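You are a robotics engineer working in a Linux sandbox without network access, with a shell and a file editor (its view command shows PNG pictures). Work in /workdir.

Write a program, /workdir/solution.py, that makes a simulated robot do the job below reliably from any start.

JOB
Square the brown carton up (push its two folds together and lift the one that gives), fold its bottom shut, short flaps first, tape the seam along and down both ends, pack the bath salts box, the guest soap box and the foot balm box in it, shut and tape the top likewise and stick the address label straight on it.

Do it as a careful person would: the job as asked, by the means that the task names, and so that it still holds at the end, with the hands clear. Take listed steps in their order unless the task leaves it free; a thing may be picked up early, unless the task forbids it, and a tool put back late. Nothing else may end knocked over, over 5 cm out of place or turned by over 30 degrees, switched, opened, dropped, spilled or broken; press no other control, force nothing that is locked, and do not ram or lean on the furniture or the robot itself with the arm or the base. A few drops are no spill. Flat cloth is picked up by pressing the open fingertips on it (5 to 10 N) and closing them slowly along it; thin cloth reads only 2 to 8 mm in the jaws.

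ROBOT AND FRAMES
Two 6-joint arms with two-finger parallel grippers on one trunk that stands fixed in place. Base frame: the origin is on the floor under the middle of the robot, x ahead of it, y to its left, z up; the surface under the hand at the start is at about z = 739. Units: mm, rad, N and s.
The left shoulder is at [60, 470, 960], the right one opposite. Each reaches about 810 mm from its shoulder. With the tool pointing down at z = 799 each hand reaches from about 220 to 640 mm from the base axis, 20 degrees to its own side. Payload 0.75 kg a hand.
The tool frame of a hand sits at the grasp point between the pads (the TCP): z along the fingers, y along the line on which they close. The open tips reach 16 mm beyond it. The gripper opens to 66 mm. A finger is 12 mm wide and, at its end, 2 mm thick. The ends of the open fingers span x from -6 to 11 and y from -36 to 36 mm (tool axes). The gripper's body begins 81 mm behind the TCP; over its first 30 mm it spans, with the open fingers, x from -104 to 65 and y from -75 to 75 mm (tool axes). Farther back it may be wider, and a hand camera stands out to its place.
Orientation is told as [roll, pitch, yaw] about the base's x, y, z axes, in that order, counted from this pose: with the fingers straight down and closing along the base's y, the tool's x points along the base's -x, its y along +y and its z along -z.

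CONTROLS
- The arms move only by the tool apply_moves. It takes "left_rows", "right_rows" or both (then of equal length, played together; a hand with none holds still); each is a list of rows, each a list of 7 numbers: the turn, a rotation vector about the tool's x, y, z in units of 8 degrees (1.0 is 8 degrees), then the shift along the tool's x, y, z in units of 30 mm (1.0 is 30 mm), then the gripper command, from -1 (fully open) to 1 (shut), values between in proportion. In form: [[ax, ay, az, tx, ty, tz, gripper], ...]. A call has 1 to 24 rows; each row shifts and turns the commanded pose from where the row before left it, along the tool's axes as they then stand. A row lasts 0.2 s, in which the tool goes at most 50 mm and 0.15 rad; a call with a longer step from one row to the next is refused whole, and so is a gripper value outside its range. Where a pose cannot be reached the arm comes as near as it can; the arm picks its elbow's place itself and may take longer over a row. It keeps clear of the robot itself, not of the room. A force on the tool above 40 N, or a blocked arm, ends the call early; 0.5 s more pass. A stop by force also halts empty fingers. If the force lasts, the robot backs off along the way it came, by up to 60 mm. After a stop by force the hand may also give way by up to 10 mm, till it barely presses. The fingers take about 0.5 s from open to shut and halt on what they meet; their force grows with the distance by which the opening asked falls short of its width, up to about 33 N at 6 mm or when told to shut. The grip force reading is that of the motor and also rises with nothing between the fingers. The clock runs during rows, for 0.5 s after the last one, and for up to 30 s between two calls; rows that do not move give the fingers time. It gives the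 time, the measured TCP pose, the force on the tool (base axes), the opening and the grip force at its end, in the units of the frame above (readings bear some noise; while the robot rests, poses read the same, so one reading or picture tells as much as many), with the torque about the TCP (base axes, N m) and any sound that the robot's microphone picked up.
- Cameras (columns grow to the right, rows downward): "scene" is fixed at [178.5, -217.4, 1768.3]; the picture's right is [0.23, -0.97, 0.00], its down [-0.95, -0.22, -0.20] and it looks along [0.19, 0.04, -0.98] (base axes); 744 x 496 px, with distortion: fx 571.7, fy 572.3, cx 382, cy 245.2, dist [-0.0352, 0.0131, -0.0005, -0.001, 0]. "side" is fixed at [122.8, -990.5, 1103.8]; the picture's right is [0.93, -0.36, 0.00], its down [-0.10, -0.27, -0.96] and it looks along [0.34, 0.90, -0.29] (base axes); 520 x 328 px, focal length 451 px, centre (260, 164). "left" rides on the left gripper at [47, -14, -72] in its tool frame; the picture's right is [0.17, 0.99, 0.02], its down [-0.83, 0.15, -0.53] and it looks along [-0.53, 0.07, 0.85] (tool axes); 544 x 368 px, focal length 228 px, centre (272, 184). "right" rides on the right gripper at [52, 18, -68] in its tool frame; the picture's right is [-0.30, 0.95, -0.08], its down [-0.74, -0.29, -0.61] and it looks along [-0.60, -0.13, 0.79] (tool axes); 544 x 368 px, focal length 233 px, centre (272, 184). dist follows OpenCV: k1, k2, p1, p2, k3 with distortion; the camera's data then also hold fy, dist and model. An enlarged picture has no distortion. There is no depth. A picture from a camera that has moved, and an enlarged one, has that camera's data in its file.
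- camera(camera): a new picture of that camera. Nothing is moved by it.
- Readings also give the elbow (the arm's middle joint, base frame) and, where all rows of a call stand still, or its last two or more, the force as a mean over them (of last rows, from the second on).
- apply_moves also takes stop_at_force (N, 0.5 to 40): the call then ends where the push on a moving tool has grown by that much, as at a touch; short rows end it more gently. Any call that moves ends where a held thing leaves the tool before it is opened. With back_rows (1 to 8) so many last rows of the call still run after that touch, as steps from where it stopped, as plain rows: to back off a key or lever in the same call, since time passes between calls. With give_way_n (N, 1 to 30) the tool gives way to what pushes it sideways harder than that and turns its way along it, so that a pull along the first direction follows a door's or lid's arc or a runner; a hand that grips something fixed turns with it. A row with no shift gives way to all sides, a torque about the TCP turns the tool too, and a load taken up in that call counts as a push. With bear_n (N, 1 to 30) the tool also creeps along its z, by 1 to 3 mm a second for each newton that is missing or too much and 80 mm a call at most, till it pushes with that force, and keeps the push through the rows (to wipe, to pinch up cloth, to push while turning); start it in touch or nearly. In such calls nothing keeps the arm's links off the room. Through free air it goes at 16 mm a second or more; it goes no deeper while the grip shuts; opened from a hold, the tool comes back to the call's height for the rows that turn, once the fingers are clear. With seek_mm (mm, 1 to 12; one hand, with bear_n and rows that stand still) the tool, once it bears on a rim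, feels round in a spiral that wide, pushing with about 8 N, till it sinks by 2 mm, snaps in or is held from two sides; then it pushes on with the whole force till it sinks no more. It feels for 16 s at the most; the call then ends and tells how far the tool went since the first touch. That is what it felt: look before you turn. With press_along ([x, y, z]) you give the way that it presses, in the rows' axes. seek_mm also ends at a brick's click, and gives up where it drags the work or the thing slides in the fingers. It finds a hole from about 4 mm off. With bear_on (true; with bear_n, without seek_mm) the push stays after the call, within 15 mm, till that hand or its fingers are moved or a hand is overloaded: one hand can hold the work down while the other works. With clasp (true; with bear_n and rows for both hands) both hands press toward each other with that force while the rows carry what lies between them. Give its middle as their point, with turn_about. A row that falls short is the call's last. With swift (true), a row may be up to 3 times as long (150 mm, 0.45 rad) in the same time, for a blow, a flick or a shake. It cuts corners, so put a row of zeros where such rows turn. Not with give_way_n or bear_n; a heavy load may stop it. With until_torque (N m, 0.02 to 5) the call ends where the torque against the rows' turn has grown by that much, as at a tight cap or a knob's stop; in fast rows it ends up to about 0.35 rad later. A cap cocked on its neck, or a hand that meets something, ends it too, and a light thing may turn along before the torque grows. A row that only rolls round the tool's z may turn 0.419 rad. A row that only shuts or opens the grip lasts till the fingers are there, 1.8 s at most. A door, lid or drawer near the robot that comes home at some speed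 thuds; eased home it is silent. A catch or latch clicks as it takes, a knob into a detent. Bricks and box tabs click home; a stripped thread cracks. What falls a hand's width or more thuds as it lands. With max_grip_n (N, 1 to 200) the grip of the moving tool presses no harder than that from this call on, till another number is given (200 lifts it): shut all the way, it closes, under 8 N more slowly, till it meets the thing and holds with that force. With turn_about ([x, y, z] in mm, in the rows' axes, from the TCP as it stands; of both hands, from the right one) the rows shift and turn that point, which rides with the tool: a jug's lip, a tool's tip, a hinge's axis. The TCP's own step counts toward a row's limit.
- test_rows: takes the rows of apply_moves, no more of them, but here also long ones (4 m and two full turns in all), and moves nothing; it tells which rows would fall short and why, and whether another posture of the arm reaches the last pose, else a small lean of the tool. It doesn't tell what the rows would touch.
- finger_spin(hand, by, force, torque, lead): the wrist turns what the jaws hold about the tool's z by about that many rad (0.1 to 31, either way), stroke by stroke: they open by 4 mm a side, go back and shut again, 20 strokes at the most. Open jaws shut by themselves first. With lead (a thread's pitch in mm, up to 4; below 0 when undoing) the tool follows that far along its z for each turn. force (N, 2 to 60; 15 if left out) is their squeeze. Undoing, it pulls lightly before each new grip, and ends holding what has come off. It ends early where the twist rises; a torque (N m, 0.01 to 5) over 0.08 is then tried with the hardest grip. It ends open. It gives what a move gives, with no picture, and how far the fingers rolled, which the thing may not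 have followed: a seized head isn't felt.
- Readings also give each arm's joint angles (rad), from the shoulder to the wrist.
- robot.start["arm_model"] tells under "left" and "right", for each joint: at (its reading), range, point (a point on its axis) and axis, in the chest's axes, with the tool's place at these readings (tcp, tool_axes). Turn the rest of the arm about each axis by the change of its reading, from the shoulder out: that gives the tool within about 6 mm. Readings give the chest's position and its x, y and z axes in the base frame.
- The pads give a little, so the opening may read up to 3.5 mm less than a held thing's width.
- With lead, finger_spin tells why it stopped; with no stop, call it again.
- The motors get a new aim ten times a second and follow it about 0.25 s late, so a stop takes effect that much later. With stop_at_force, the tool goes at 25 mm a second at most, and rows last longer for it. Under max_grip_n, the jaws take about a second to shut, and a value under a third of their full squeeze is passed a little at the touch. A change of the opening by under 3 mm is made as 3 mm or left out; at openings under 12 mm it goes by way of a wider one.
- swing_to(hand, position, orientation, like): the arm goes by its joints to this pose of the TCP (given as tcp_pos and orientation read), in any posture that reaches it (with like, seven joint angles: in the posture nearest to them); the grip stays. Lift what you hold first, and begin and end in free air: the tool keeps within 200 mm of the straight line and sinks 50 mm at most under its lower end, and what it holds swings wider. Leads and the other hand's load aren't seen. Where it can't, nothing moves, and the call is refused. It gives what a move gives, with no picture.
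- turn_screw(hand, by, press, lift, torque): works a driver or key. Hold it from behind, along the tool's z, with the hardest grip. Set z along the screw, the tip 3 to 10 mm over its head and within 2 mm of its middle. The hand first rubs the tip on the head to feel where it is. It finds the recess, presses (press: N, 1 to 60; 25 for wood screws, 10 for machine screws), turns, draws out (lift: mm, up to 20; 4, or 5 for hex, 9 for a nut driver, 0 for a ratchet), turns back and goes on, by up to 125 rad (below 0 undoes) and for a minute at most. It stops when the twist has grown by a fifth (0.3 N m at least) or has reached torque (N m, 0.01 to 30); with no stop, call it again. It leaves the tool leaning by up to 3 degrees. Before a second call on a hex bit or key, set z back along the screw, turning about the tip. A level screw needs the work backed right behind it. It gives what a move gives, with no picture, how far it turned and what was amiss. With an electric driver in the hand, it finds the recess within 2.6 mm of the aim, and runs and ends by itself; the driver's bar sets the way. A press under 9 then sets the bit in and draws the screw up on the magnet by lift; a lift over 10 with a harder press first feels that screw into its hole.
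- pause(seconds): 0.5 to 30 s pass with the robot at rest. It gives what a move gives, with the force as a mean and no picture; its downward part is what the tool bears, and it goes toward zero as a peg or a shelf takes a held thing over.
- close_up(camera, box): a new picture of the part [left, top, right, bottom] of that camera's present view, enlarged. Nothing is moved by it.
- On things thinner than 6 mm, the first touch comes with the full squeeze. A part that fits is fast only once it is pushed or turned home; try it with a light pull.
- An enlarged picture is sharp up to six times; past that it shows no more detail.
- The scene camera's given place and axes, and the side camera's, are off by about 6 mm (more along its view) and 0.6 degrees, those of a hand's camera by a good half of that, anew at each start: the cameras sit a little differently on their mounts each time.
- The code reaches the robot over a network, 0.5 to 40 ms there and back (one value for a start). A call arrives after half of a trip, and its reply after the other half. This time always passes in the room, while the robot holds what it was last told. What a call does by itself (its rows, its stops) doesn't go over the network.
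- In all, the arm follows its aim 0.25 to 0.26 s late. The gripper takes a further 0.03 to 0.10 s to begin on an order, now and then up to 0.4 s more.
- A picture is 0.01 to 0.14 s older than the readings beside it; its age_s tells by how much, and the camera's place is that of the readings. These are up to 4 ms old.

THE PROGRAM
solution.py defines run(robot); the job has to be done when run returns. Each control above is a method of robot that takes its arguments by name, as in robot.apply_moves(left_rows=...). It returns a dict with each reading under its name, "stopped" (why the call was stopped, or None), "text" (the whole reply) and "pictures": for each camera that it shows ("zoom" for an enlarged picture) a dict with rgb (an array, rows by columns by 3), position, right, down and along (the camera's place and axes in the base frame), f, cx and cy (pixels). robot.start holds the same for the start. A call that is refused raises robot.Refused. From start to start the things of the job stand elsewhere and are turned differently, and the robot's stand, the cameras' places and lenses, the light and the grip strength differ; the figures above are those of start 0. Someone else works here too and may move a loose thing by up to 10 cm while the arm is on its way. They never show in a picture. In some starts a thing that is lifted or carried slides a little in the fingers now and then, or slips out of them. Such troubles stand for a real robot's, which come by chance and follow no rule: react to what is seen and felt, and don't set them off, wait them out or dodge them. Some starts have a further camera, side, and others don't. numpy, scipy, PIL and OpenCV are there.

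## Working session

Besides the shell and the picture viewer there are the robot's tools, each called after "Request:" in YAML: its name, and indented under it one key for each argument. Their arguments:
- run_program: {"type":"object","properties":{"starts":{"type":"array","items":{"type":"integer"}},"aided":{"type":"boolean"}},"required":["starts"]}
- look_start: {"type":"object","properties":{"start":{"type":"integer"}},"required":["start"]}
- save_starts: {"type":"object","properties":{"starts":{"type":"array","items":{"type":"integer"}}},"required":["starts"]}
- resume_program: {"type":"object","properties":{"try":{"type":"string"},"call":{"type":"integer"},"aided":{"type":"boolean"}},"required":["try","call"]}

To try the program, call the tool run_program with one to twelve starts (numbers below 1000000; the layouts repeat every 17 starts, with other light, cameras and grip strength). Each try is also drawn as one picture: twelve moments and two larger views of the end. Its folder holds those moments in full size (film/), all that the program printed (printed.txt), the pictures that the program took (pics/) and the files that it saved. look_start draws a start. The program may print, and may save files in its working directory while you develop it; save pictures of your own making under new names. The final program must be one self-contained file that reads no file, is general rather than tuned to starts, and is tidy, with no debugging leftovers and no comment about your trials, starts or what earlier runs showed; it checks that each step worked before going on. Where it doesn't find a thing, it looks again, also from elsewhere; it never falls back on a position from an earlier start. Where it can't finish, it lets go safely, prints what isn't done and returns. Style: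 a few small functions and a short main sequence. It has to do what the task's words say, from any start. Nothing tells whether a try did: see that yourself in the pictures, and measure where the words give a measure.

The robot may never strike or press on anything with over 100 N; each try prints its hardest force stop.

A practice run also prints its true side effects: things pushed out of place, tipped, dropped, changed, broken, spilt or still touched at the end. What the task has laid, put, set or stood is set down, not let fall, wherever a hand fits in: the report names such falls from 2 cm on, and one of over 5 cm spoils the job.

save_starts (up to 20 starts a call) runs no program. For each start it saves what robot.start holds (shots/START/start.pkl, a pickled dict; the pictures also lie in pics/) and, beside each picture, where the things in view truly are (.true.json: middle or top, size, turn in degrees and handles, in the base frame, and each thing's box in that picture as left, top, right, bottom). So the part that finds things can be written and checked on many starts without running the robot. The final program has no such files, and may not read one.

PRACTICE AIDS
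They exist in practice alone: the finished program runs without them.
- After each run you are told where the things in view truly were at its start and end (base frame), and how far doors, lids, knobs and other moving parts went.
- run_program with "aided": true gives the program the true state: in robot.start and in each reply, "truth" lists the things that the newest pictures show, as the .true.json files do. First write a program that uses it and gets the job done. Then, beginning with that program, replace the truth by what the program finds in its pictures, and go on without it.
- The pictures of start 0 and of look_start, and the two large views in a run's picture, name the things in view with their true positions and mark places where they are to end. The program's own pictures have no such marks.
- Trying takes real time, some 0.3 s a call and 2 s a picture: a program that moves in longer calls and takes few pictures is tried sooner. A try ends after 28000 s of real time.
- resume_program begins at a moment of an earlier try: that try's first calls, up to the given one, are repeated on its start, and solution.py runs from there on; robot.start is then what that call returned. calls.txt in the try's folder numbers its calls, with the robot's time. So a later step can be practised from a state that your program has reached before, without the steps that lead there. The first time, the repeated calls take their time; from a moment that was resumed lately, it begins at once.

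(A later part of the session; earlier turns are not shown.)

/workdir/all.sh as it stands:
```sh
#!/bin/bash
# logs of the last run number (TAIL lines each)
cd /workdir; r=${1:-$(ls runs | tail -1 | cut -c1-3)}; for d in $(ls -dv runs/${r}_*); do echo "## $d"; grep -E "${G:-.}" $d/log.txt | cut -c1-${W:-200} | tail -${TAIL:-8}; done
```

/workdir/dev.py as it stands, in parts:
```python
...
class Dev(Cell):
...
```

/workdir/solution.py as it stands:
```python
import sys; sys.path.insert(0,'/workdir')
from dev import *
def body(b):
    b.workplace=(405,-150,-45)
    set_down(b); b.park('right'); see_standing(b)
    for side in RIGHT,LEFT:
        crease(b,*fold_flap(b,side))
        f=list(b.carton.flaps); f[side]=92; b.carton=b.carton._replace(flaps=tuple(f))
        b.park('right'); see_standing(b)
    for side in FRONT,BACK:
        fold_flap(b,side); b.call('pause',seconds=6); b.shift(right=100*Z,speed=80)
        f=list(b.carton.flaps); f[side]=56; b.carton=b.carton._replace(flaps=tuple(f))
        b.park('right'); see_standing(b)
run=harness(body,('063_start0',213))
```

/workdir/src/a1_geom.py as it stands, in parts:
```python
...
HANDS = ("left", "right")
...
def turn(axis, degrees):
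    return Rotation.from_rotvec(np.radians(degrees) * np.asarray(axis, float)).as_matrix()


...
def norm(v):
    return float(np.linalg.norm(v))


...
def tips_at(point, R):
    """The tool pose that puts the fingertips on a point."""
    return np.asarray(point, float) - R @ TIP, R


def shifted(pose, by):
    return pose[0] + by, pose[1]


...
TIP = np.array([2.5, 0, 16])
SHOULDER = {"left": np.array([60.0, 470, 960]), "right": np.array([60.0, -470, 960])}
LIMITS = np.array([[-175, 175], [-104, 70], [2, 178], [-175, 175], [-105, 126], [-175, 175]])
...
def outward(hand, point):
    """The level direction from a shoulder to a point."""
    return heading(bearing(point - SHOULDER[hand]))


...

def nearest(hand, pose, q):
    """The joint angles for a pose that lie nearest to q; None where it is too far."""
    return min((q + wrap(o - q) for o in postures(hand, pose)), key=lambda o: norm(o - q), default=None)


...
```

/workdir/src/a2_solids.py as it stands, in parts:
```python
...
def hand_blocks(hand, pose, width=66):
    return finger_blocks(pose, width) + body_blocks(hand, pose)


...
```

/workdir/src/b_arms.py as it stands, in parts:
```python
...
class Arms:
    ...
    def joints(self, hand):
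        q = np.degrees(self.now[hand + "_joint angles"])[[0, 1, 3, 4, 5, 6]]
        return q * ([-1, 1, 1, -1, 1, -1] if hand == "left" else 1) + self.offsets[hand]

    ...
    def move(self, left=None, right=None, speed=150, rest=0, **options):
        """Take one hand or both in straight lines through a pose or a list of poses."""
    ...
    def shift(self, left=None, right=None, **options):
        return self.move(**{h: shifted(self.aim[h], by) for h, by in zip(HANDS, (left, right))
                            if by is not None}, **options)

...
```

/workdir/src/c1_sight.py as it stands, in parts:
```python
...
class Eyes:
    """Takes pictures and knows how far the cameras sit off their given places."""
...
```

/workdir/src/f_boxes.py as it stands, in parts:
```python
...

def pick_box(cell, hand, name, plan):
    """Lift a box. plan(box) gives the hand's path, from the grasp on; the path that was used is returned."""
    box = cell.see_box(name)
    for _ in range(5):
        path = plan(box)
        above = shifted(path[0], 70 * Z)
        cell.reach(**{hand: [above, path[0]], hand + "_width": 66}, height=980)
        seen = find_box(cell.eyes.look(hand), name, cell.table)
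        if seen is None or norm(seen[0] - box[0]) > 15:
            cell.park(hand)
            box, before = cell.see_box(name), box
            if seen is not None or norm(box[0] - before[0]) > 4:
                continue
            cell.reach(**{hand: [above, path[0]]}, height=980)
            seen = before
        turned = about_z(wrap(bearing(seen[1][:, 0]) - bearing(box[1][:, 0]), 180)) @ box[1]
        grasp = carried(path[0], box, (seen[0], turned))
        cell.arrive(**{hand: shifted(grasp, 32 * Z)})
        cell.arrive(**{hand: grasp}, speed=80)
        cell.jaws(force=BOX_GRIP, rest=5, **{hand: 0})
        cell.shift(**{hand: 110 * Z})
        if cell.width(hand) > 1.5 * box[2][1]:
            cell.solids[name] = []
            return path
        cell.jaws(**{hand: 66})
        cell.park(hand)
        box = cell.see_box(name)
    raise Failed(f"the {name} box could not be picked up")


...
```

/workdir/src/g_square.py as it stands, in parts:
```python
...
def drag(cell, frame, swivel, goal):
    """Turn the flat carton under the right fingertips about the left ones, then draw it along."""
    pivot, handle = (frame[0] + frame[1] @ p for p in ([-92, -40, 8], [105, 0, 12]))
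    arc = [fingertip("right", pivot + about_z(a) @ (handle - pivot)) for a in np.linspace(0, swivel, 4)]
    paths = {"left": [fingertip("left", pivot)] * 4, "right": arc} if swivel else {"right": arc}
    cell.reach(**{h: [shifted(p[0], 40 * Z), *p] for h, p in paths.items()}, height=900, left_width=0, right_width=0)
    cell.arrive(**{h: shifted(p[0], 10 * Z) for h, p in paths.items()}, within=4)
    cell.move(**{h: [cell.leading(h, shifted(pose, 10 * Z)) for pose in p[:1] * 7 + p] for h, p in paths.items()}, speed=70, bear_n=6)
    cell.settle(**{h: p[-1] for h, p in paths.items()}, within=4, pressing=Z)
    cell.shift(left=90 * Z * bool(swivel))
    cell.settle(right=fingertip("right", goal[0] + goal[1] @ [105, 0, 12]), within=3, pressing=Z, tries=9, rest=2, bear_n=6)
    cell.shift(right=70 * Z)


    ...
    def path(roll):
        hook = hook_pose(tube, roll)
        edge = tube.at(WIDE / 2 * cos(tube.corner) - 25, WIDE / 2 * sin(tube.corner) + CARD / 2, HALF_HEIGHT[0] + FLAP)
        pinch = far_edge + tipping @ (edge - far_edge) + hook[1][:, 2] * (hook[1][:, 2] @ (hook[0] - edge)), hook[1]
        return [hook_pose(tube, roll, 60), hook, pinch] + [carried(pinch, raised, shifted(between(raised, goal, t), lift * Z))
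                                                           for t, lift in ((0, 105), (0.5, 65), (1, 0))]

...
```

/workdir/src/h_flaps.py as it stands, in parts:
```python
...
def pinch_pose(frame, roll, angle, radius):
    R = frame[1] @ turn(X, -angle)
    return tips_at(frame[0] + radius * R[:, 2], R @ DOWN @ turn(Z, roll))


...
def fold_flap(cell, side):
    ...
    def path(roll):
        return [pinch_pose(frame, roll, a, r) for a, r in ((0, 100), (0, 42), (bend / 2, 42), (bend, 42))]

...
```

Request:
resume_program:
  try: "063_start0"
  call: 213
  aided: true

```text
start 0: the program ran to its end; ended at 349 s after 1 calls; force stops 0; side effects: gift carton back bottom is still touched; picture: runs/065_start0/film.png
truly, at the start (base frame, mm): brown carton middle [380.0, -240.0, 741.0], turned -55.0 degrees; bath salts box middle [356.0, 133.0, 757.0], turned 112.0 degrees; brown carton inside top [344.0, -265.0, 817.0], turned -55.0 degrees; guest soap box middle [286.0, -2.0, 753.0], turned -20.0 degrees; foot balm box middle [250.0, 121.0, 755.0], turned -87.0 degrees; address label middle [499.0, 56.0, 814.0], turned -52.0 degrees; brown carton back bottom flap middle [393.0, -413.0, 750.0], turned to 0.0 degrees (shut 90.0, open 0.0); label feeder middle [519.0, 72.0, 776.0], turned -52.0 degrees; brown carton back wall middle [466.0, -363.0, 750.0], turned to 178.0 degrees (shut 90.0, open 0.0); brown carton right bottom flap middle [416.0, -440.0, 743.0], turned to -0.0 degrees (shut 90.0, open 0.0); brown carton front bottom flap middle [307.0, -290.0, 741.0], turned to 0.0 degrees (shut 90.0, open 0.0); brown carton left bottom flap middle [290.0, -259.0, 747.0], turned to 0.0 degrees (shut 90.0, open 0.0); brown carton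 left top flap middle [430.0, -162.0, 747.0], turned to 0.0 degrees (shut 90.0, open 0.0); brown carton left wall middle [360.0, -211.0, 747.0], turned to 2.0 degrees (shut 90.0, open 0.0); brown carton back top flap middle [539.0, -312.0, 750.0], turned to 0.0 degrees (shut 90.0, open 0.0); brown carton front top flap middle [453.0, -189.0, 741.0], turned to 0.0 degrees (shut 90.0, open 0.0)
truly, at the end (base frame, mm): brown carton middle [343.0, -201.0, 900.0], turned -49.0 degrees; bath salts box middle [356.0, 133.0, 757.0], turned 112.0 degrees; brown carton inside top [397.0, -151.0, 949.0], turned -49.0 degrees; guest soap box middle [379.0, 299.0, 753.0], turned 180.0 degrees; foot balm box middle [250.0, 121.0, 755.0], turned -87.0 degrees; address label middle [499.0, 56.0, 814.0], turned -52.0 degrees; brown carton back bottom flap middle [455.0, -101.0, 997.0], turned to -3.7 degrees (shut 90.0, open 0.0); brown carton back wall middle [459.0, -101.0, 909.0], turned to 90.8 degrees (shut 90.0, open 0.0); brown carton left bottom flap middle [322.0, -68.0, 985.0], turned to 0.2 degrees (shut 90.0, open 0.0); brown carton right bottom flap middle [469.0, -236.0, 993.0], turned to 0.1 degrees (shut 90.0, open 0.0); brown carton front bottom flap middle [337.0, -202.0, 989.0], turned to -0.1 degrees (shut 90.0, open 0.0); brown carton left wall middle [328.0, -67.0, 900.0], turned to 89.2 degrees (shut 90.0, open 0.0); brown carton right wall middle [475.0, -235.0, 908.0], turned to 89.2 degrees (shut 90.0, open 0.0); brown carton back top flap middle [465.0, -100.0, 820.0], turned to -0.0 degrees (shut 90.0, open 0.0); brown carton left top flap middle [333.0, -66.0, 816.0], turned to -0.2 degrees (shut 90.0, open 0.0); brown carton right top flap middle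 [480.0, -234.0, 823.0], turned to 0.0 degrees (shut 90.0, open 0.0)
truly, parts that move: brown carton back bottom flap turns from 90 (shut) to 0 (open) degrees: 0 at the start, -3.7 to 0 on the way, -3.7 at the end; brown carton back wall turns from 90 (shut) to 0 (open) degrees: 178 at the start, 90.6 to 178 on the way, 90.8 at the end; brown carton right bottom flap turns from 90 (shut) to 0 (open) degrees: -0 at the start, -0 to 0.1 on the way, 0.1 at the end; brown carton front bottom flap turns from 90 (shut) to 0 (open) degrees: 0 at the start, -0.1 to 0 on the way, -0.1 at the end; brown carton left bottom flap turns from 90 (shut) to 0 (open) degrees: 0 at the start, 0 to 0.2 on the way, 0.2 at the end; brown carton left top flap turns from 90 (shut) to 0 (open) degrees: 0 at the start, -0.2 to 0 on the way, -0.2 at the end; brown carton left wall turns from 90 (shut) to 0 (open) degrees: 2 at the start, 2 to 89.4 on the way, 89.2 at the end; brown carton back top flap turns from 90 (shut) to 0 (open) degrees: 0 at the start, 0 to 0 on the way, -0 at the end
```

```bash
cd /workdir && TAIL=100 ./all.sh
```

```text
## runs/065_start0
[214] STOP ['right hand out of reach, approached as far as the arm can: row 4 (row 4: the arm is stretched; short by 9.0 mm and 0.052 rad)']
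[214] Traceback (most recent call last):
  File "/workdir/dev.py", line 62, in run
    try: body(b)
         ~~~~^^^
  File "solution.py", line 5, in body
    set_down(b); b.park('right'); see_standing(b)
    ~~~~~~~~^^^
  File "/workdir/src/g_square.py", line 200, in set_down
    cell.arrive(right=[shifted(pose, 55 * Z), shifted(pose, 25 * Z)], within=4, speed=100)
    ~~~~~~~~~~~^^^^^^^^^^^^^^^^^^^^^^^^^^^^^^^^^^^^^^^^^^^^^^^^^^^^^^^^^^^^^^^^^^^^^^^^^^^
  File "/workdir/src/b_arms.py", line 106, in arrive
    raise Failed("an arm was stopped on its way")
dev.Failed: an arm was stopped on its way
[214] END t 348.5 real 2.0
```

```bash
cd /workdir && cat dry.py w/plan1.py w/h.py w/v.py
```

```text
"""dry run of solution.py on an ideal robot (truth frozen): catches reach errors and exceptions"""
import sys,os,re,pickle; sys.path.insert(0,'/workdir'); os.makedirs('/workdir/w/dry',exist_ok=True); os.chdir('/workdir/w/dry')
from dev import *
import solution
m=re.search(r"harness\(body,\('(\w+)',(\d+)\)",open('/workdir/solution.py').read())
class Mock:
    Refused=ValueError
    def __init__(s):
        if m: d=pickle.loads(pickle.load(open(f'/workdir/runs/{m[1]}/hist.pkl','rb'))[int(m[2])]); s.start=dict(d['now']); s.aim=dict(d['aim'])
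        else:
            os.chdir('/workdir'); import lay; s.start=pickle.load(open(f'/workdir/shots/{sys.argv[1]}/start.pkl','rb')); s.start['truth']=list(lay.truth(int(sys.argv[1])).values()); os.chdir('/workdir/w/dry')
        a=Arms(s); s.q={h:a.joints(h) for h in HANDS}; s.now=dict(s.start)
        if not m: s.aim=dict(a.aim)
    def apply_moves(s,**kw):
        for h in HANDS:
            for r in kw.get(h+'_rows',[]):
                p,R=s.aim[h]; r=np.array(r); assert norm(r[:3])*8<=8.6 and norm(r[3:6])*30<=50
                s.aim[h]=p,R=p+R@r[3:6]*30,R@turn(r[:3],8); s.q[h],room=follow(h,s.q[h],[(p,R)])
                if room<-8 and (k:=s.__dict__.setdefault('k',[])).append(1) is None and len(k)<4: print('DRY limit',h,p.round(),s.q[h].round(),room)
                q=np.radians(s.q[h]*([-1,1,1,-1,1,-1] if h=='left' else 1))
                s.now.update({h+'_tcp_pos':list(p),h+'_orientation':list(Rotation.from_matrix(R@np.diag([-1.,1,-1])).as_euler('xyz')),h+'_grip_width':max(33*(1-r[6]),2.5),h+'_joint angles':list(np.insert(q,2,0))})
        return {**s.now,'text':'t:','stopped':None}
    def pause(s,**k): return s.apply_moves()
    def close_up(s,**k): return {'pictures':{'zoom':{'rgb':np.zeros((8,8,3),np.uint8)}}}
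    def camera(s,camera): return {'pictures':{camera:{'rgb':np.zeros((8,8,3),np.uint8)}}}
solution.run(Mock())
t=open('log.txt').read(); print(t if os.environ.get('ALL') else t[-700:] if 'Error' in t or 'Failed' in t else 'dry ok')
import sys; sys.path.insert(0,'/workdir')
from dev import *
import lay
GUN={0:(458,-566,3),1:(477,-505,19),3:(576,-534,-19),4:(439,-536,-44),8:(737,-369,-11),10:(428,-641,-37),13:(508,-493,-38)}
def fake(s):
    st=pickle.load(open(f'/workdir/shots/{s}/start.pkl','rb')); T={**lay.truth(s+17),**lay.truth(s)}
    class R: start=st
    c=Cell(R); t=T['brown carton']; c.table=t['centre'][2]-2; c.flat=np.array([*t['centre'][:2],t['yaw']]); V=[View(pickle.load(open(f'/workdir/shots/{k}/start.pkl','rb'))['pictures']['scene']) for k in(s,s+17)]
    for v in V: v.hiding=[]
    c.outline=cv2.convexHull(np.vstack([find_table(v,c.table) for v in V])); c.solids['leaflet']=find_leaflet(V[0],c.table) or find_leaflet(V[1],c.table)
    g=T.get('red tape gun'); g=(*g['centre'][:2],g['yaw']) if g else GUN.get(s)
    c.gun=(np.array([*g[:2],c.table+29]),about_z(g[2])) if g else find_gun(V[0],c.table) or find_gun(V[1],c.table); c.solids['gun']=gun_blocks(c.gun)
    l=T['address label']; c.label=np.array(l['centre']),about_z(l['yaw']+90); c.solids['feeder']=[block(*c.label,[-33,-60,-75],[85,60,0]),label_block(c.label)]
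    for k in BOXES: x=T[k+' box']; c.solids[k]=[(np.array(x['centre']),about_z(x['yaw']),np.array(x['size'])/2)]
    del c.robot; c.now={k:v for k,v in st.items() if k!='pictures'}; return c
if not os.path.exists('/workdir/w/cells.pkl'): pickle.dump([fake(s) for s in range(17)],open('/workdir/w/cells.pkl','wb'))
CELLS=pickle.load(open('/workdir/w/cells.pkl','rb'))
import dev
_best=dev.best
def loud(options,margins,enough,what):
    try: c=_best(options,margins,enough,what)
    except Failed: dev.LAST='NONE'; raise
    m=list(margins(c)); dev.LAST='%.0f@%d'%(min(m),np.argmin(m)); return c
dev.best=loud
if __name__=='__main__':
  for s,c in enumerate(CELLS):
    t=time.time(); g=squaring_spot(c); print(s,c.flat,g,dev.LAST,'%.1fs'%(time.time()-t),'gun',c.gun[0][:2].round(),round(bearing(c.gun[1][:,0])),'edge',round(c.on_table([400,-170])))
"""usage: h.py rundir from to [hand]"""
import sys; sys.path[:0]=['/workdir']
from dev import *
np.set_printoptions(precision=0)
r=Replay(sys.argv[1])
for n in range(int(sys.argv[2]),int(sys.argv[3])+1):
    if n not in r.hist or n in r.pics: continue
    r.at(n)
    for h in HANDS:
        if len(sys.argv)<5 or h[0]==sys.argv[4]: print(n,h[0],r.tips(h).round().astype(int),'e',(r.pose(h)[0]-r.aim[h][0]).round().astype(int),round(norm(rotvec(r.pose(h)[1].T@r.aim[h][1]))),'F',np.round(r.now[h+'_force']).astype(int),'q',r.joints(h).round().astype(int),'w',r.width(h))
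"""usage: v.py rundir n1 n2 ... : show saved pictures (no args: list)"""
import sys; sys.path[:0]=['/workdir']
from dev import *
r=Replay(sys.argv[1]); ns=[int(a) for a in sys.argv[2:]]
if not ns: print(r.pics); sys.exit()
ims=[]
for n in ns:
    n=r.pics[n] if n<0 else n
    im=pickle.load(open(f'{r.d}/p{n:04d}.pkl','rb'))['rgb'][...,::-1].copy(); cv2.putText(im,str(n),(5,25),0,0.9,(0,0,255),2); ims.append(im)
W=int(os.environ.get('W',440)); sheet(ims,min(len(ims),int(os.environ.get('C',3))),W,int(W*max(i.shape[0]/i.shape[1] for i in ims)))
```

```bash
cd /workdir && cat > dry.py <<'E'
"""dry run of solution.py on an ideal robot with blind (stubbed) vision. usage: dry.py  (resume state)  |  import: mock(cell)"""
import sys,os,re,pickle,inspect; sys.path.insert(0,'/workdir'); os.makedirs('/workdir/w/dry',exist_ok=True); os.chdir('/workdir/w/dry')
import dev
from dev import *
class FV:
    pose=(np.array([200,-200,1700.]),np.eye(3)); hiding=[]
    def mask(s,c): return None
dev.fit=lambda sc,guess,*a,**k:(np.array(guess,float),np.ones(4))
dev.Eyes.look=dev.Eyes.around=lambda *a,**k:FV()
class Mock:
    Refused=ValueError
    def __init__(s,c):
        s.c=c; s.now=dict(c.now); s.aim=dict(c.sent); s.q={h:c.joints(h)-c.offsets[h] for h in HANDS}; s.bad={}; s.t=0; s.hold=2.5
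        dev.find_box=lambda v,name,floor:c.solids[name][0]; dev.find_gun=lambda v,t:c.gun; dev.find_label=lambda v,h:c.label
    def flag(s,kind,val):
        st=[f'{f.function}:{f.lineno}' for f in inspect.stack(0) if '/src/' in f.filename and 'b_arms' not in f.filename or f.function=='body'][:2]
        k=(kind,'<'.join(st)); s.bad[k]=min(s.bad.get(k,999),val)
    def apply_moves(s,**kw):
        for i in range(max(len(kw.get(h+'_rows',[])) for h in HANDS)):
            s.t+=.2
            for h in HANDS:
                if h+'_rows' not in kw: continue
                p,R=s.aim[h]; r=np.array(kw[h+'_rows'][i]); assert norm(r[:3])*8<=8.6 and norm(r[3:6])*30<=50
                s.aim[h]=p,R=p+R@r[3:6]*30,R@turn(r[:3],8); q=nearest(h,(p,R),s.q[h])
                if q is None: s.flag(h+' far',598-norm(p-200*R[:,2]-SHOULDER[h]))
                else:
                    s.q[h]=q; room=min(*(q-LIMITS[:,0]),*(LIMITS[:,1]-q))
                    if room<0: s.flag(h+' j%d'%(1+np.argmin(np.minimum(q-LIMITS[:,0],LIMITS[:,1]-q))),room)
                q=np.radians(s.q[h]*([-1,1,1,-1,1,-1] if h=='left' else 1)); w=33*(1-r[6])
                fs=[f.function for f in inspect.stack(0)] if w<1 else []
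                if w<1: w=50 if 'pick_box' in fs else 21 if 'pick_gun' in fs else s.now[h+'_grip_width'] if s.now[h+'_grip_width'] in(50,21) else 2.5
                s.now.update({h+'_tcp_pos':list(p),h+'_orientation':list(Rotation.from_matrix(R@DOWN).as_euler('xyz')),h+'_grip_width':w,h+'_joint angles':list(np.insert(q,2,0))})
                if i%2==0 and r[:6].any():
                    B=hand_blocks(h,(p,R),w); o=HANDS[h=='left']
                    g=gap(B,hand_blocks(o,s.aim[o],s.now[o+'_grip_width']))
                    if g<28: s.flag('arm-arm',g)
                    for k,b in s.c.solids.items():
                        g=gap(B[8:] if k in BOXES or k=='gun' else B,b)
                        if g<(20 if k=='trunk' else 3): s.flag(h+' '+k,g)
        return {**s.now,'t':s.t,'text':'t:','stopped':None}
    def pause(s,seconds): s.t+=seconds; return {**s.now,'t':s.t,'text':'t:','stopped':None}
    def swing_to(s,**k): return s.pause(0)
    def report(s): return '; '.join(f'{k[0]} {v:.0f} {k[1]}' for k,v in s.bad.items())
if __name__=='__main__':
    import solution
    m=re.search(r"harness\(body,\('(\w+)',(\d+)\)",open('/workdir/solution.py').read())
    b=Dev(None,(m[1],int(m[2]))); b.robot=Mock(b); b.zoom=b.snap=b.save=lambda *a,**k:None
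    try: solution.body(b)
    except Exception: print(traceback.format_exc()[-700:])
    if os.environ.get('ALL'): print(open('log.txt').read())
    print('dry t=%.0f calls=%d'%(b.robot.t,b.n-int(m[2])),b.robot.report().replace('; ','\n  '))
E
python3 - <<'E'
s=open('/workdir/src/a1_geom.py').read()
s=s.replace('''def nearest(hand''','''def eased(hand, pose, length=580):
    """A pose, leaned about its fingertips as far as the arm's length asks for."""
    for tilt in range(0, 70, 2):
        leaned = tips_at(pose[0] + pose[1] @ TIP, turn(np.cross(outward(hand, pose[0]), Z), tilt) @ pose[1])
        if norm(leaned[0] - 200 * leaned[1][:, 2] - SHOULDER[hand]) < length:
            break
    return leaned


def nearest(hand''')
open('/workdir/src/a1_geom.py','w').write(s)
s=open('/workdir/src/g_square.py').read()
s=s.replace("[shifted(pose, 55 * Z), shifted(pose, 25 * Z)], within=4","shifted(pose, 25 * Z), within=4").replace('''    cell.shift(right=70 * Z)
    cell.carton = goal''','''    cell.move(right=eased("right", shifted(pose, 70 * Z)))
    cell.carton = goal''')
open('/workdir/src/g_square.py','w').write(s)
s=open('/workdir/src/h_flaps.py').read()
s=s.replace("return [pinch_pose(frame, roll, a, r) for","return [eased(\"right\", pinch_pose(frame, roll, a, r)) for")
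open('/workdir/src/h_flaps.py','w').write(s)
E
sed -i 's/(405,-150,-45)/(405,-195,-45)/' solution.py; python3 dry.py
```

```text
dry t=120 calls=89 
```

Request:
resume_program:
  try: "063_start0"
  call: 213
  aided: true

```text
start 0: the program ran to its end; ended at 547 s after 127 calls; force stops 1, the hardest at 45 N; side effects: none; picture: runs/066_start0/film.png
truly, at the start (base frame, mm): brown carton middle [380.0, -240.0, 741.0], turned -55.0 degrees; bath salts box middle [356.0, 133.0, 757.0], turned 112.0 degrees; brown carton inside top [344.0, -265.0, 817.0], turned -55.0 degrees; guest soap box middle [286.0, -2.0, 753.0], turned -20.0 degrees; foot balm box middle [250.0, 121.0, 755.0], turned -87.0 degrees; address label middle [499.0, 56.0, 814.0], turned -52.0 degrees; brown carton back bottom flap middle [393.0, -413.0, 750.0], turned to 0.0 degrees (shut 90.0, open 0.0); label feeder middle [519.0, 72.0, 776.0], turned -52.0 degrees; brown carton back wall middle [466.0, -363.0, 750.0], turned to 178.0 degrees (shut 90.0, open 0.0); brown carton right bottom flap middle [416.0, -440.0, 743.0], turned to -0.0 degrees (shut 90.0, open 0.0); brown carton front bottom flap middle [307.0, -290.0, 741.0], turned to 0.0 degrees (shut 90.0, open 0.0); brown carton left bottom flap middle [290.0, -259.0, 747.0], turned to 0.0 degrees (shut 90.0, open 0.0); brown carton left top flap middle [430.0, -162.0, 747.0], turned to 0.0 degrees (shut 90.0, open 0.0); brown carton left wall middle [360.0, -211.0, 747.0], turned to 2.0 degrees (shut 90.0, open 0.0); brown carton back top flap middle [539.0, -312.0, 750.0], turned to 0.0 degrees (shut 90.0, open 0.0); brown carton front top flap middle [453.0, -189.0, 741.0], turned to 0.0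 degrees (shut 90.0, open 0.0)
truly, at the end (base frame, mm): brown carton middle [380.0, -285.0, 865.0], turned -41.0 degrees; bath salts box middle [356.0, 133.0, 757.0], turned 112.0 degrees; brown carton inside top [431.0, -227.0, 910.0], turned -41.0 degrees; guest soap box middle [379.0, 299.0, 753.0], turned 180.0 degrees; foot balm box middle [250.0, 121.0, 755.0], turned -87.0 degrees; address label middle [499.0, 56.0, 814.0], turned -52.0 degrees; red tape gun middle [455.0, -587.0, 768.0], turned 3.0 degrees
truly, parts that move: brown carton back bottom flap turns from 90 (shut) to 0 (open) degrees: 0 at the start, -3.7 to 2.9 on the way, 1.5 at the end; brown carton back wall turns from 90 (shut) to 0 (open) degrees: 178 at the start, 90.6 to 178 on the way, 92.2 at the end; brown carton right bottom flap turns from 90 (shut) to 0 (open) degrees: -0 at the start, -0 to 99.3 on the way, 38.4 at the end; brown carton front bottom flap turns from 90 (shut) to 0 (open) degrees: 0 at the start, -0.4 to 2.4 on the way, 1.4 at the end; brown carton left bottom flap turns from 90 (shut) to 0 (open) degrees: 0 at the start, -0.2 to 41.4 on the way, 17.8 at the end; brown carton left top flap turns from 90 (shut) to 0 (open) degrees: 0 at the start, -0.2 to 0.3 on the way, 0.3 at the end; brown carton left wall turns from 90 (shut) to 0 (open) degrees: 2 at the start, 2 to 89.4 on the way, 87.8 at the end; brown carton back top flap turns from 90 (shut) to 0 (open) degrees: 0 at the start, -1.5 to 8.1 on the way, 6.9 at the end
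```

```bash
cd /workdir && TAIL=100 ./all.sh
```

```text
## runs/066_start0
[217] down bw=92 lw=88 rw=88 | [[349.0, -243.0, 869.0], -45.0, 90]
[217] r tips [ 444.  -124.4  969. ] e [  2.   -0.9 -10.4] F [7.7, 5.5, 5.5] w 2.3
[221] seen [ 408.7 -193.7  -44.7   87.4   -1.8    2.9    4.1    0.6] [85.8] [ 409.  -192.5  865. ]  | [[353.0, -245.0, 865.0], -44.0, 90]
[221] (array([ 24.9,  23.5,  62.9,   0. ,  93.6, -17.8]), 32.366478436721195)
[230] bent bw=93 lw=87 rbf=42 rw=87 | [[352.0, -243.0, 866.0], -45.0, 90]
[230] r tips [ 469.  -248.2  948.3] e [-0.1  1.4 -3.2] F [-0.2, -0.6, 2.5] w 2.6
[231] let go bw=93 lw=87 rbf=21 rw=87 | [[348.0, -238.0, 865.0], -45.0, 90]
[237] 22.0 [ 1.4 20.8 64.5] [ 9.  -2.7  1.4] bw=93 lw=87 rbf=21 rw=87 | [[348.0, -238.0, 865.0], -45.0, 90]
[238] 32.4 [-0.7 29.2 55.2] [ 8.7 -1.8  1.5] bw=93 lw=87 rbf=23 rw=87 | [[347.0, -237.0, 865.0], -45.0, 90]
[239] 42.9 [-0.9 36.3 47.2] [ 6.9 -2.4  4. ] bw=93 lw=87 rbf=33 rw=87 | [[347.0, -237.0, 865.0], -45.0, 90]
[240] 53.3 [-0.4 41.1 40. ] [ 4.2 -2.5  6.2] bw=94 lw=86 rbf=41 rw=86 | [[347.0, -237.0, 865.0], -45.0, 90]
[241] 63.7 [ 0.  45.3 32.3] [ 2.4 -1.5  7.2] bw=94 lw=86 rbf=50 rw=86 | [[347.0, -236.0, 865.0], -45.0, 90]
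[242] 74.1 [ 1.3 53.3 16.3] [-0.9  0.4  7.8] bbf=-2 btf=2 bw=93 lw=87 rbf=71 rw=87 | [[348.0, -235.0, 865.0], -45.0, 90]
[243] 84.6 [ 0.9 54.4  4.8] [0.9 2.2 6.6] bbf=-2 btf=2 bw=93 lw=87 rbf=86 rw=87 | [[349.0, -236.0, 866.0], -45.0, 90]
[244] 95.0 [ 0.4 41.9 -3.3] [1.6 1.8 5.2] bbf=-2 bw=93 lw=87 rbf=99 rw=87 | [[355.0, -244.0, 873.0], -45.0, 90]
[245] rest bbf=-2 bw=93 lw=87 rbf=49 rw=87 | [[357.0, -249.0, 865.0], -46.0, 90]
[249] 65.5 [ 0.1 18.1 26.6] [ 6.8 -2.2 -0.1] bbf=-2 bw=93 lw=87 rbf=49 rw=87 | [[359.0, -251.0, 865.0], -46.0, 90]
[250] 65.5 [ 0.3 23.3  5.3] [0.1 0.3 1.4] bbf=-2 bw=93 lw=87 rbf=49 rw=87 | [[359.0, -251.0, 865.0], -46.0, 90]
[251] 65.8 [ 9.  17.7 -2.2] [ 0.5 -1.5 29.8] bbf=-2 btf=6 bw=93 ftf=-5 lw=87 rbf=49 rw=87 | [[366.0, -247.0, 867.0], -46.0, 90]
[252] STOP ['stopped in row 2 (right hand): the force on the tool passed its limit at 45 N (the readings are from after the stop); the commanded pose is now the measured one']
[252] 43.8 [ 7.  14.6 -1. ] [2.5 0.6 3.5] bbf=-2 btf=5 bw=93 ftf=-2 lw=87 rbf=41 rw=87 | [[360.0, -245.0, 865.0], -45.0, 90]
[253] 18.0 [ 6.3  4.4 -1.1] [-5.2  0.6 21.3] bbf=-2 btf=2 bw=93 lw=87 rbf=20 rw=87 | [[357.0, -244.0, 867.0], -45.0, 90]
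[255] creased bbf=-2 btf=-2 bw=94 lw=86 rbf=38 rw=86 | [[348.0, -248.0, 865.0], -46.0, 90]
[258] seen [ 405.2 -198.4  -45.7   86.    -1.8   94.3    1.6    1. ] [83.9] [ 406. -198.  865.]  | [[348.0, -248.0, 865.0], -46.0, 90]
[258] (array([52.7, 16.8, 73.1,  0. , 90.1, 12.4]), 35.92954151812185)
[267] bent bbf=-2 bw=94 lbf=41 lw=86 rbf=38 rw=86 | [[349.0, -247.0, 866.0], -46.0, 90]
[267] r tips [ 348.  -139.7  947.7] e [-0.1 -1.4 -3.4] F [-0.3, -0.8, 2.6] w 2.3
[268] let go bbf=-2 bw=94 lbf=21 lw=86 rbf=38 rw=86 | [[357.0, -256.0, 865.0], -45.0, 90]
[274] 22.0 [ 0.1 23.1 63.4] [-5.4 -0.   1.6] bbf=-2 bw=94 lbf=21 lw=86 rbf=38 rw=86 | [[357.0, -256.0, 865.0], -45.0, 90]
[275] 32.4 [ 0.4 32.2 54.9] [-5.1 -0.6  1.8] bbf=-2 bw=94 lbf=21 lw=86 rbf=38 rw=86 | [[357.0, -256.0, 865.0], -45.0, 90]
[276] 42.9 [ 0.8 37.7 45.3] [-3.8 -0.9  4.3] bbf=-2 bw=94 lbf=25 lw=86 rbf=38 rw=86 | [[360.0, -259.0, 865.0], -45.0, 90]
[277] 53.3 [ 0.1 39.7 39.4] [-3.  -1.9  4.8] bbf=-2 bw=94 lbf=31 lw=86 rbf=38 rw=86 | [[360.0, -259.0, 865.0], -45.0, 90]
[278] 63.7 [-1.1 48.4 28.1] [-1.   0.3  2.5] bbf=-2 bw=94 lbf=24 lw=86 rbf=38 rw=86 | [[375.0, -274.0, 865.0], -45.0, 90]
[279] 74.1 [-0.4 47.3 14.9] [0.4 0.3 3.4] bbf=-2 bw=94 lbf=24 lw=86 rbf=38 rw=86 | [[378.0, -277.0, 865.0], -45.0, 90]
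[280] 84.6 [-0.1 45.8  6.3] [-1.5 -0.1  4.3] bw=94 lbf=22 lw=86 rbf=38 rw=86 | [[380.0, -279.0, 865.0], -45.0, 90]
[281] 95.0 [-0.9 44.7 -1.2] [-0.5 -0.3  9.4] bw=94 lbf=22 lw=86 rbf=38 rw=86 | [[381.0, -279.0, 865.0], -44.0, 90]
[282] rest bw=94 lbf=17 lw=86 rbf=38 rw=86 | [[365.0, -267.0, 865.0], -46.0, 90]
[286] 66.1 [ 1.9 16.2 29.8] [ 0.5 -0.4  2.7] bw=94 lbf=17 lw=86 rbf=38 rw=86 | [[362.0, -263.0, 865.0], -46.0, 90]
[287] 66.1 [ 0.5 24.7 -5.6] [-0.3 -0.9  2.8] bw=94 lbf=17 lw=86 rbf=38 rw=86 | [[362.0, -263.0, 865.0], -46.0, 90]
[288] 66.1 [ -2.2  28.6 -24.1] [0.4 0.7 6.8] bw=94 lbf=33 lw=86 rbf=38 rw=86 | [[357.0, -255.0, 872.0], -47.0, 90]
[289] 44.1 [ -1.4  23.2 -27.5] [0.7 0.7 7.8] bw=94 lbf=40 lw=86 rbf=38 rw=86 | [[351.0, -249.0, 878.0], -47.0, 91]
[290] STOP ['stopped in row 1 (right hand): the held thing left the tool; the commanded pose is now the measured one']
[290] 19.1 [  1.7  -1.4 -28.7] [-0.7 -0.4  3.3] bw=94 lbf=38 lw=86 rbf=38 rw=86 | [[348.0, -244.0, 893.0], -45.0, 91]
[292] creased bw=94 lbf=18 lw=86 rbf=38 rw=86 | [[374.0, -268.0, 865.0], -45.0, 90]
[295] seen [ 430.3 -218.5  -44.5   85.3   -1.6   98.4    0.9   89.5] [78.5] [ 431.5 -217.5  865. ]  | [[374.0, -268.0, 865.0], -45.0, 90]
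[295] (array([  33.2,    2.3,   92.2,    0. ,   85.6, -102.4]), 8.577083436966376)
[300] bent bw=92 fbf=2 ftf=-8 lbf=18 lw=88 rbf=38 rw=88 | [[398.0, -252.0, 865.0], -45.0, 91]
[300] r tips [ 395.2 -256.8  958.6] e [ 6.  -6.8 17.4] F [-4.4, -8.3, 23.2] w 18.0
[301] let go bw=92 lbf=18 lw=88 rbf=38 rw=88 | [[397.0, -251.0, 865.0], -46.0, 90]
[304] 18.0 [ 0.5 16.6 70.8] [-0.8 -6.1 -1.8] bw=92 lbf=18 lw=88 rbf=38 rw=88 | [[397.0, -251.0, 865.0], -46.0, 90]
[305] 29.0 [ 1.1 28.4 56.4] [-2.5 -7.5 -1.2] btf=7 bw=92 lbf=18 lw=88 rbf=38 rw=88 | [[397.0, -250.0, 865.0], -46.0, 90]
[306] 40.0 [-0.4 36.5 47.4] [-0.9 -5.9  0.3] btf=8 bw=93 fbf=2 lbf=18 lw=87 rbf=38 rw=87 | [[403.0, -245.0, 865.0], -45.0, 90]
[307] 51.0 [-0.  44.2 39.6] [-0.9 -3.5  1.2] btf=8 bw=93 fbf=2 lbf=18 lw=87 rbf=38 rw=87 | [[409.0, -239.0, 865.0], -45.0, 90]
[308] 62.0 [ 0.2 47.4 28.1] [-0.7  0.   3. ] btf=8 bw=93 fbf=2 lbf=18 lw=87 rbf=38 rw=87 | [[411.0, -237.0, 865.0], -45.0, 90]
[309] 73.0 [-0.2 46.7 16.2] [0.3 0.8 2.5] btf=8 bw=93 fbf=2 lbf=18 lw=87 rbf=38 rw=87 | [[411.0, -237.0, 865.0], -45.0, 90]
[310] 84.0 [-0.3 45.2  6.6] [-0.1  0.1  3.1] btf=8 bw=93 fbf=2 lbf=18 lw=87 rbf=38 rw=87 | [[411.0, -237.0, 865.0], -45.0, 90]
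[311] 95.0 [-0.4 44.2 -2.8] [0.7 1.3 2.5] btf=8 bw=93 fbf=2 lbf=18 lw=87 rbf=38 rw=87 | [[411.0, -237.0, 865.0], -45.0, 90]
[316] seen [ 459.7 -190.1  -41.8   83.9    6.8   93.8   -4.8   92.5] [59.4] [ 468.  -184.8  865. ]  | [[411.0, -237.0, 865.0], -45.0, 90]
[316] (array([35.7, 33.9, 46.1,  0. , 86. , 77.6]), 23.631166649621804)
[325] bent bbf=3 btf=8 bw=91 lbf=18 lw=89 rbf=38 rw=89 | [[401.0, -264.0, 864.0], -42.0, 86]
[325] r tips [ 501.1 -150.7  964.8] e [-0.4  3.2  6.8] F [2.2, 2.2, 16.1] w 21.5
[326] let go btf=8 bw=91 lbf=18 lw=89 rbf=38 rw=89 | [[403.0, -262.0, 865.0], -42.0, 90]
[329] 18.0 [ 0.5 16.6 55.1] [ -4.1 -12.9   2.8] btf=8 bw=91 lbf=18 lw=89 rbf=38 rw=89 | [[402.0, -263.0, 865.0], -42.0, 90]
[330] 29.0 [ 1.8 29.4 57.8] [ -2.4 -10.6   1.8] btf=8 bw=91 lbf=18 lw=89 rbf=38 rw=89 | [[394.0, -271.0, 865.0], -41.0, 89]
[331] 40.0 [ 0.4 37.1 48.5] [ -2.4 -10.5   2.3] bbf=2 btf=7 bw=92 lbf=18 lw=88 rbf=38 rw=88 | [[388.0, -278.0, 865.0], -41.0, 90]
[332] 51.0 [ 0.3 42.9 36.8] [ -1.9 -10.2   0.9] bbf=2 btf=7 bw=92 lbf=18 lw=88 rbf=38 rw=88 | [[383.0, -282.0, 865.0], -41.0, 90]
[333] 62.0 [ 0.  47.1 27.2] [-2.8 -9.5  0.4] bbf=2 btf=7 bw=92 lbf=18 lw=88 rbf=38 rw=88 | [[380.0, -285.0, 865.0], -41.0, 90]
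[334] 73.0 [-0.1 47.2 22.6] [-1.6 -5.3  2. ] bbf=2 btf=7 bw=92 ftf=2 lbf=18 lw=88 rbf=38 rw=88 | [[380.0, -285.0, 865.0], -41.0, 90]
[335] 84.0 [-0.5 45.3 13.3] [-0.7 -1.2  2.2] bbf=2 btf=7 bw=92 ftf=2 lbf=18 lw=88 rbf=38 rw=88 | [[380.0, -285.0, 865.0], -41.0, 90]
[336] 95.0 [-1.  44.2 -3.2] [-0.1  0.1  1.6] bbf=2 btf=7 bw=92 ftf=2 lbf=18 lw=88 rbf=38 rw=88 | [[380.0, -285.0, 865.0], -41.0, 90]
[340] seen [ 444.3 -215.5  -40.2   81.9   17.3   92.5   30.4   93.4] [43.8] [ 432.5 -228.8  865. ]  | [[380.0, -285.0, 865.0], -41.0, 90]
[340] END t 546.9 real 184.3
```

```bash
cd /workdir
W=520 python3 w/v.py 066_start0 221 258 295
```

```text
(no output)
```

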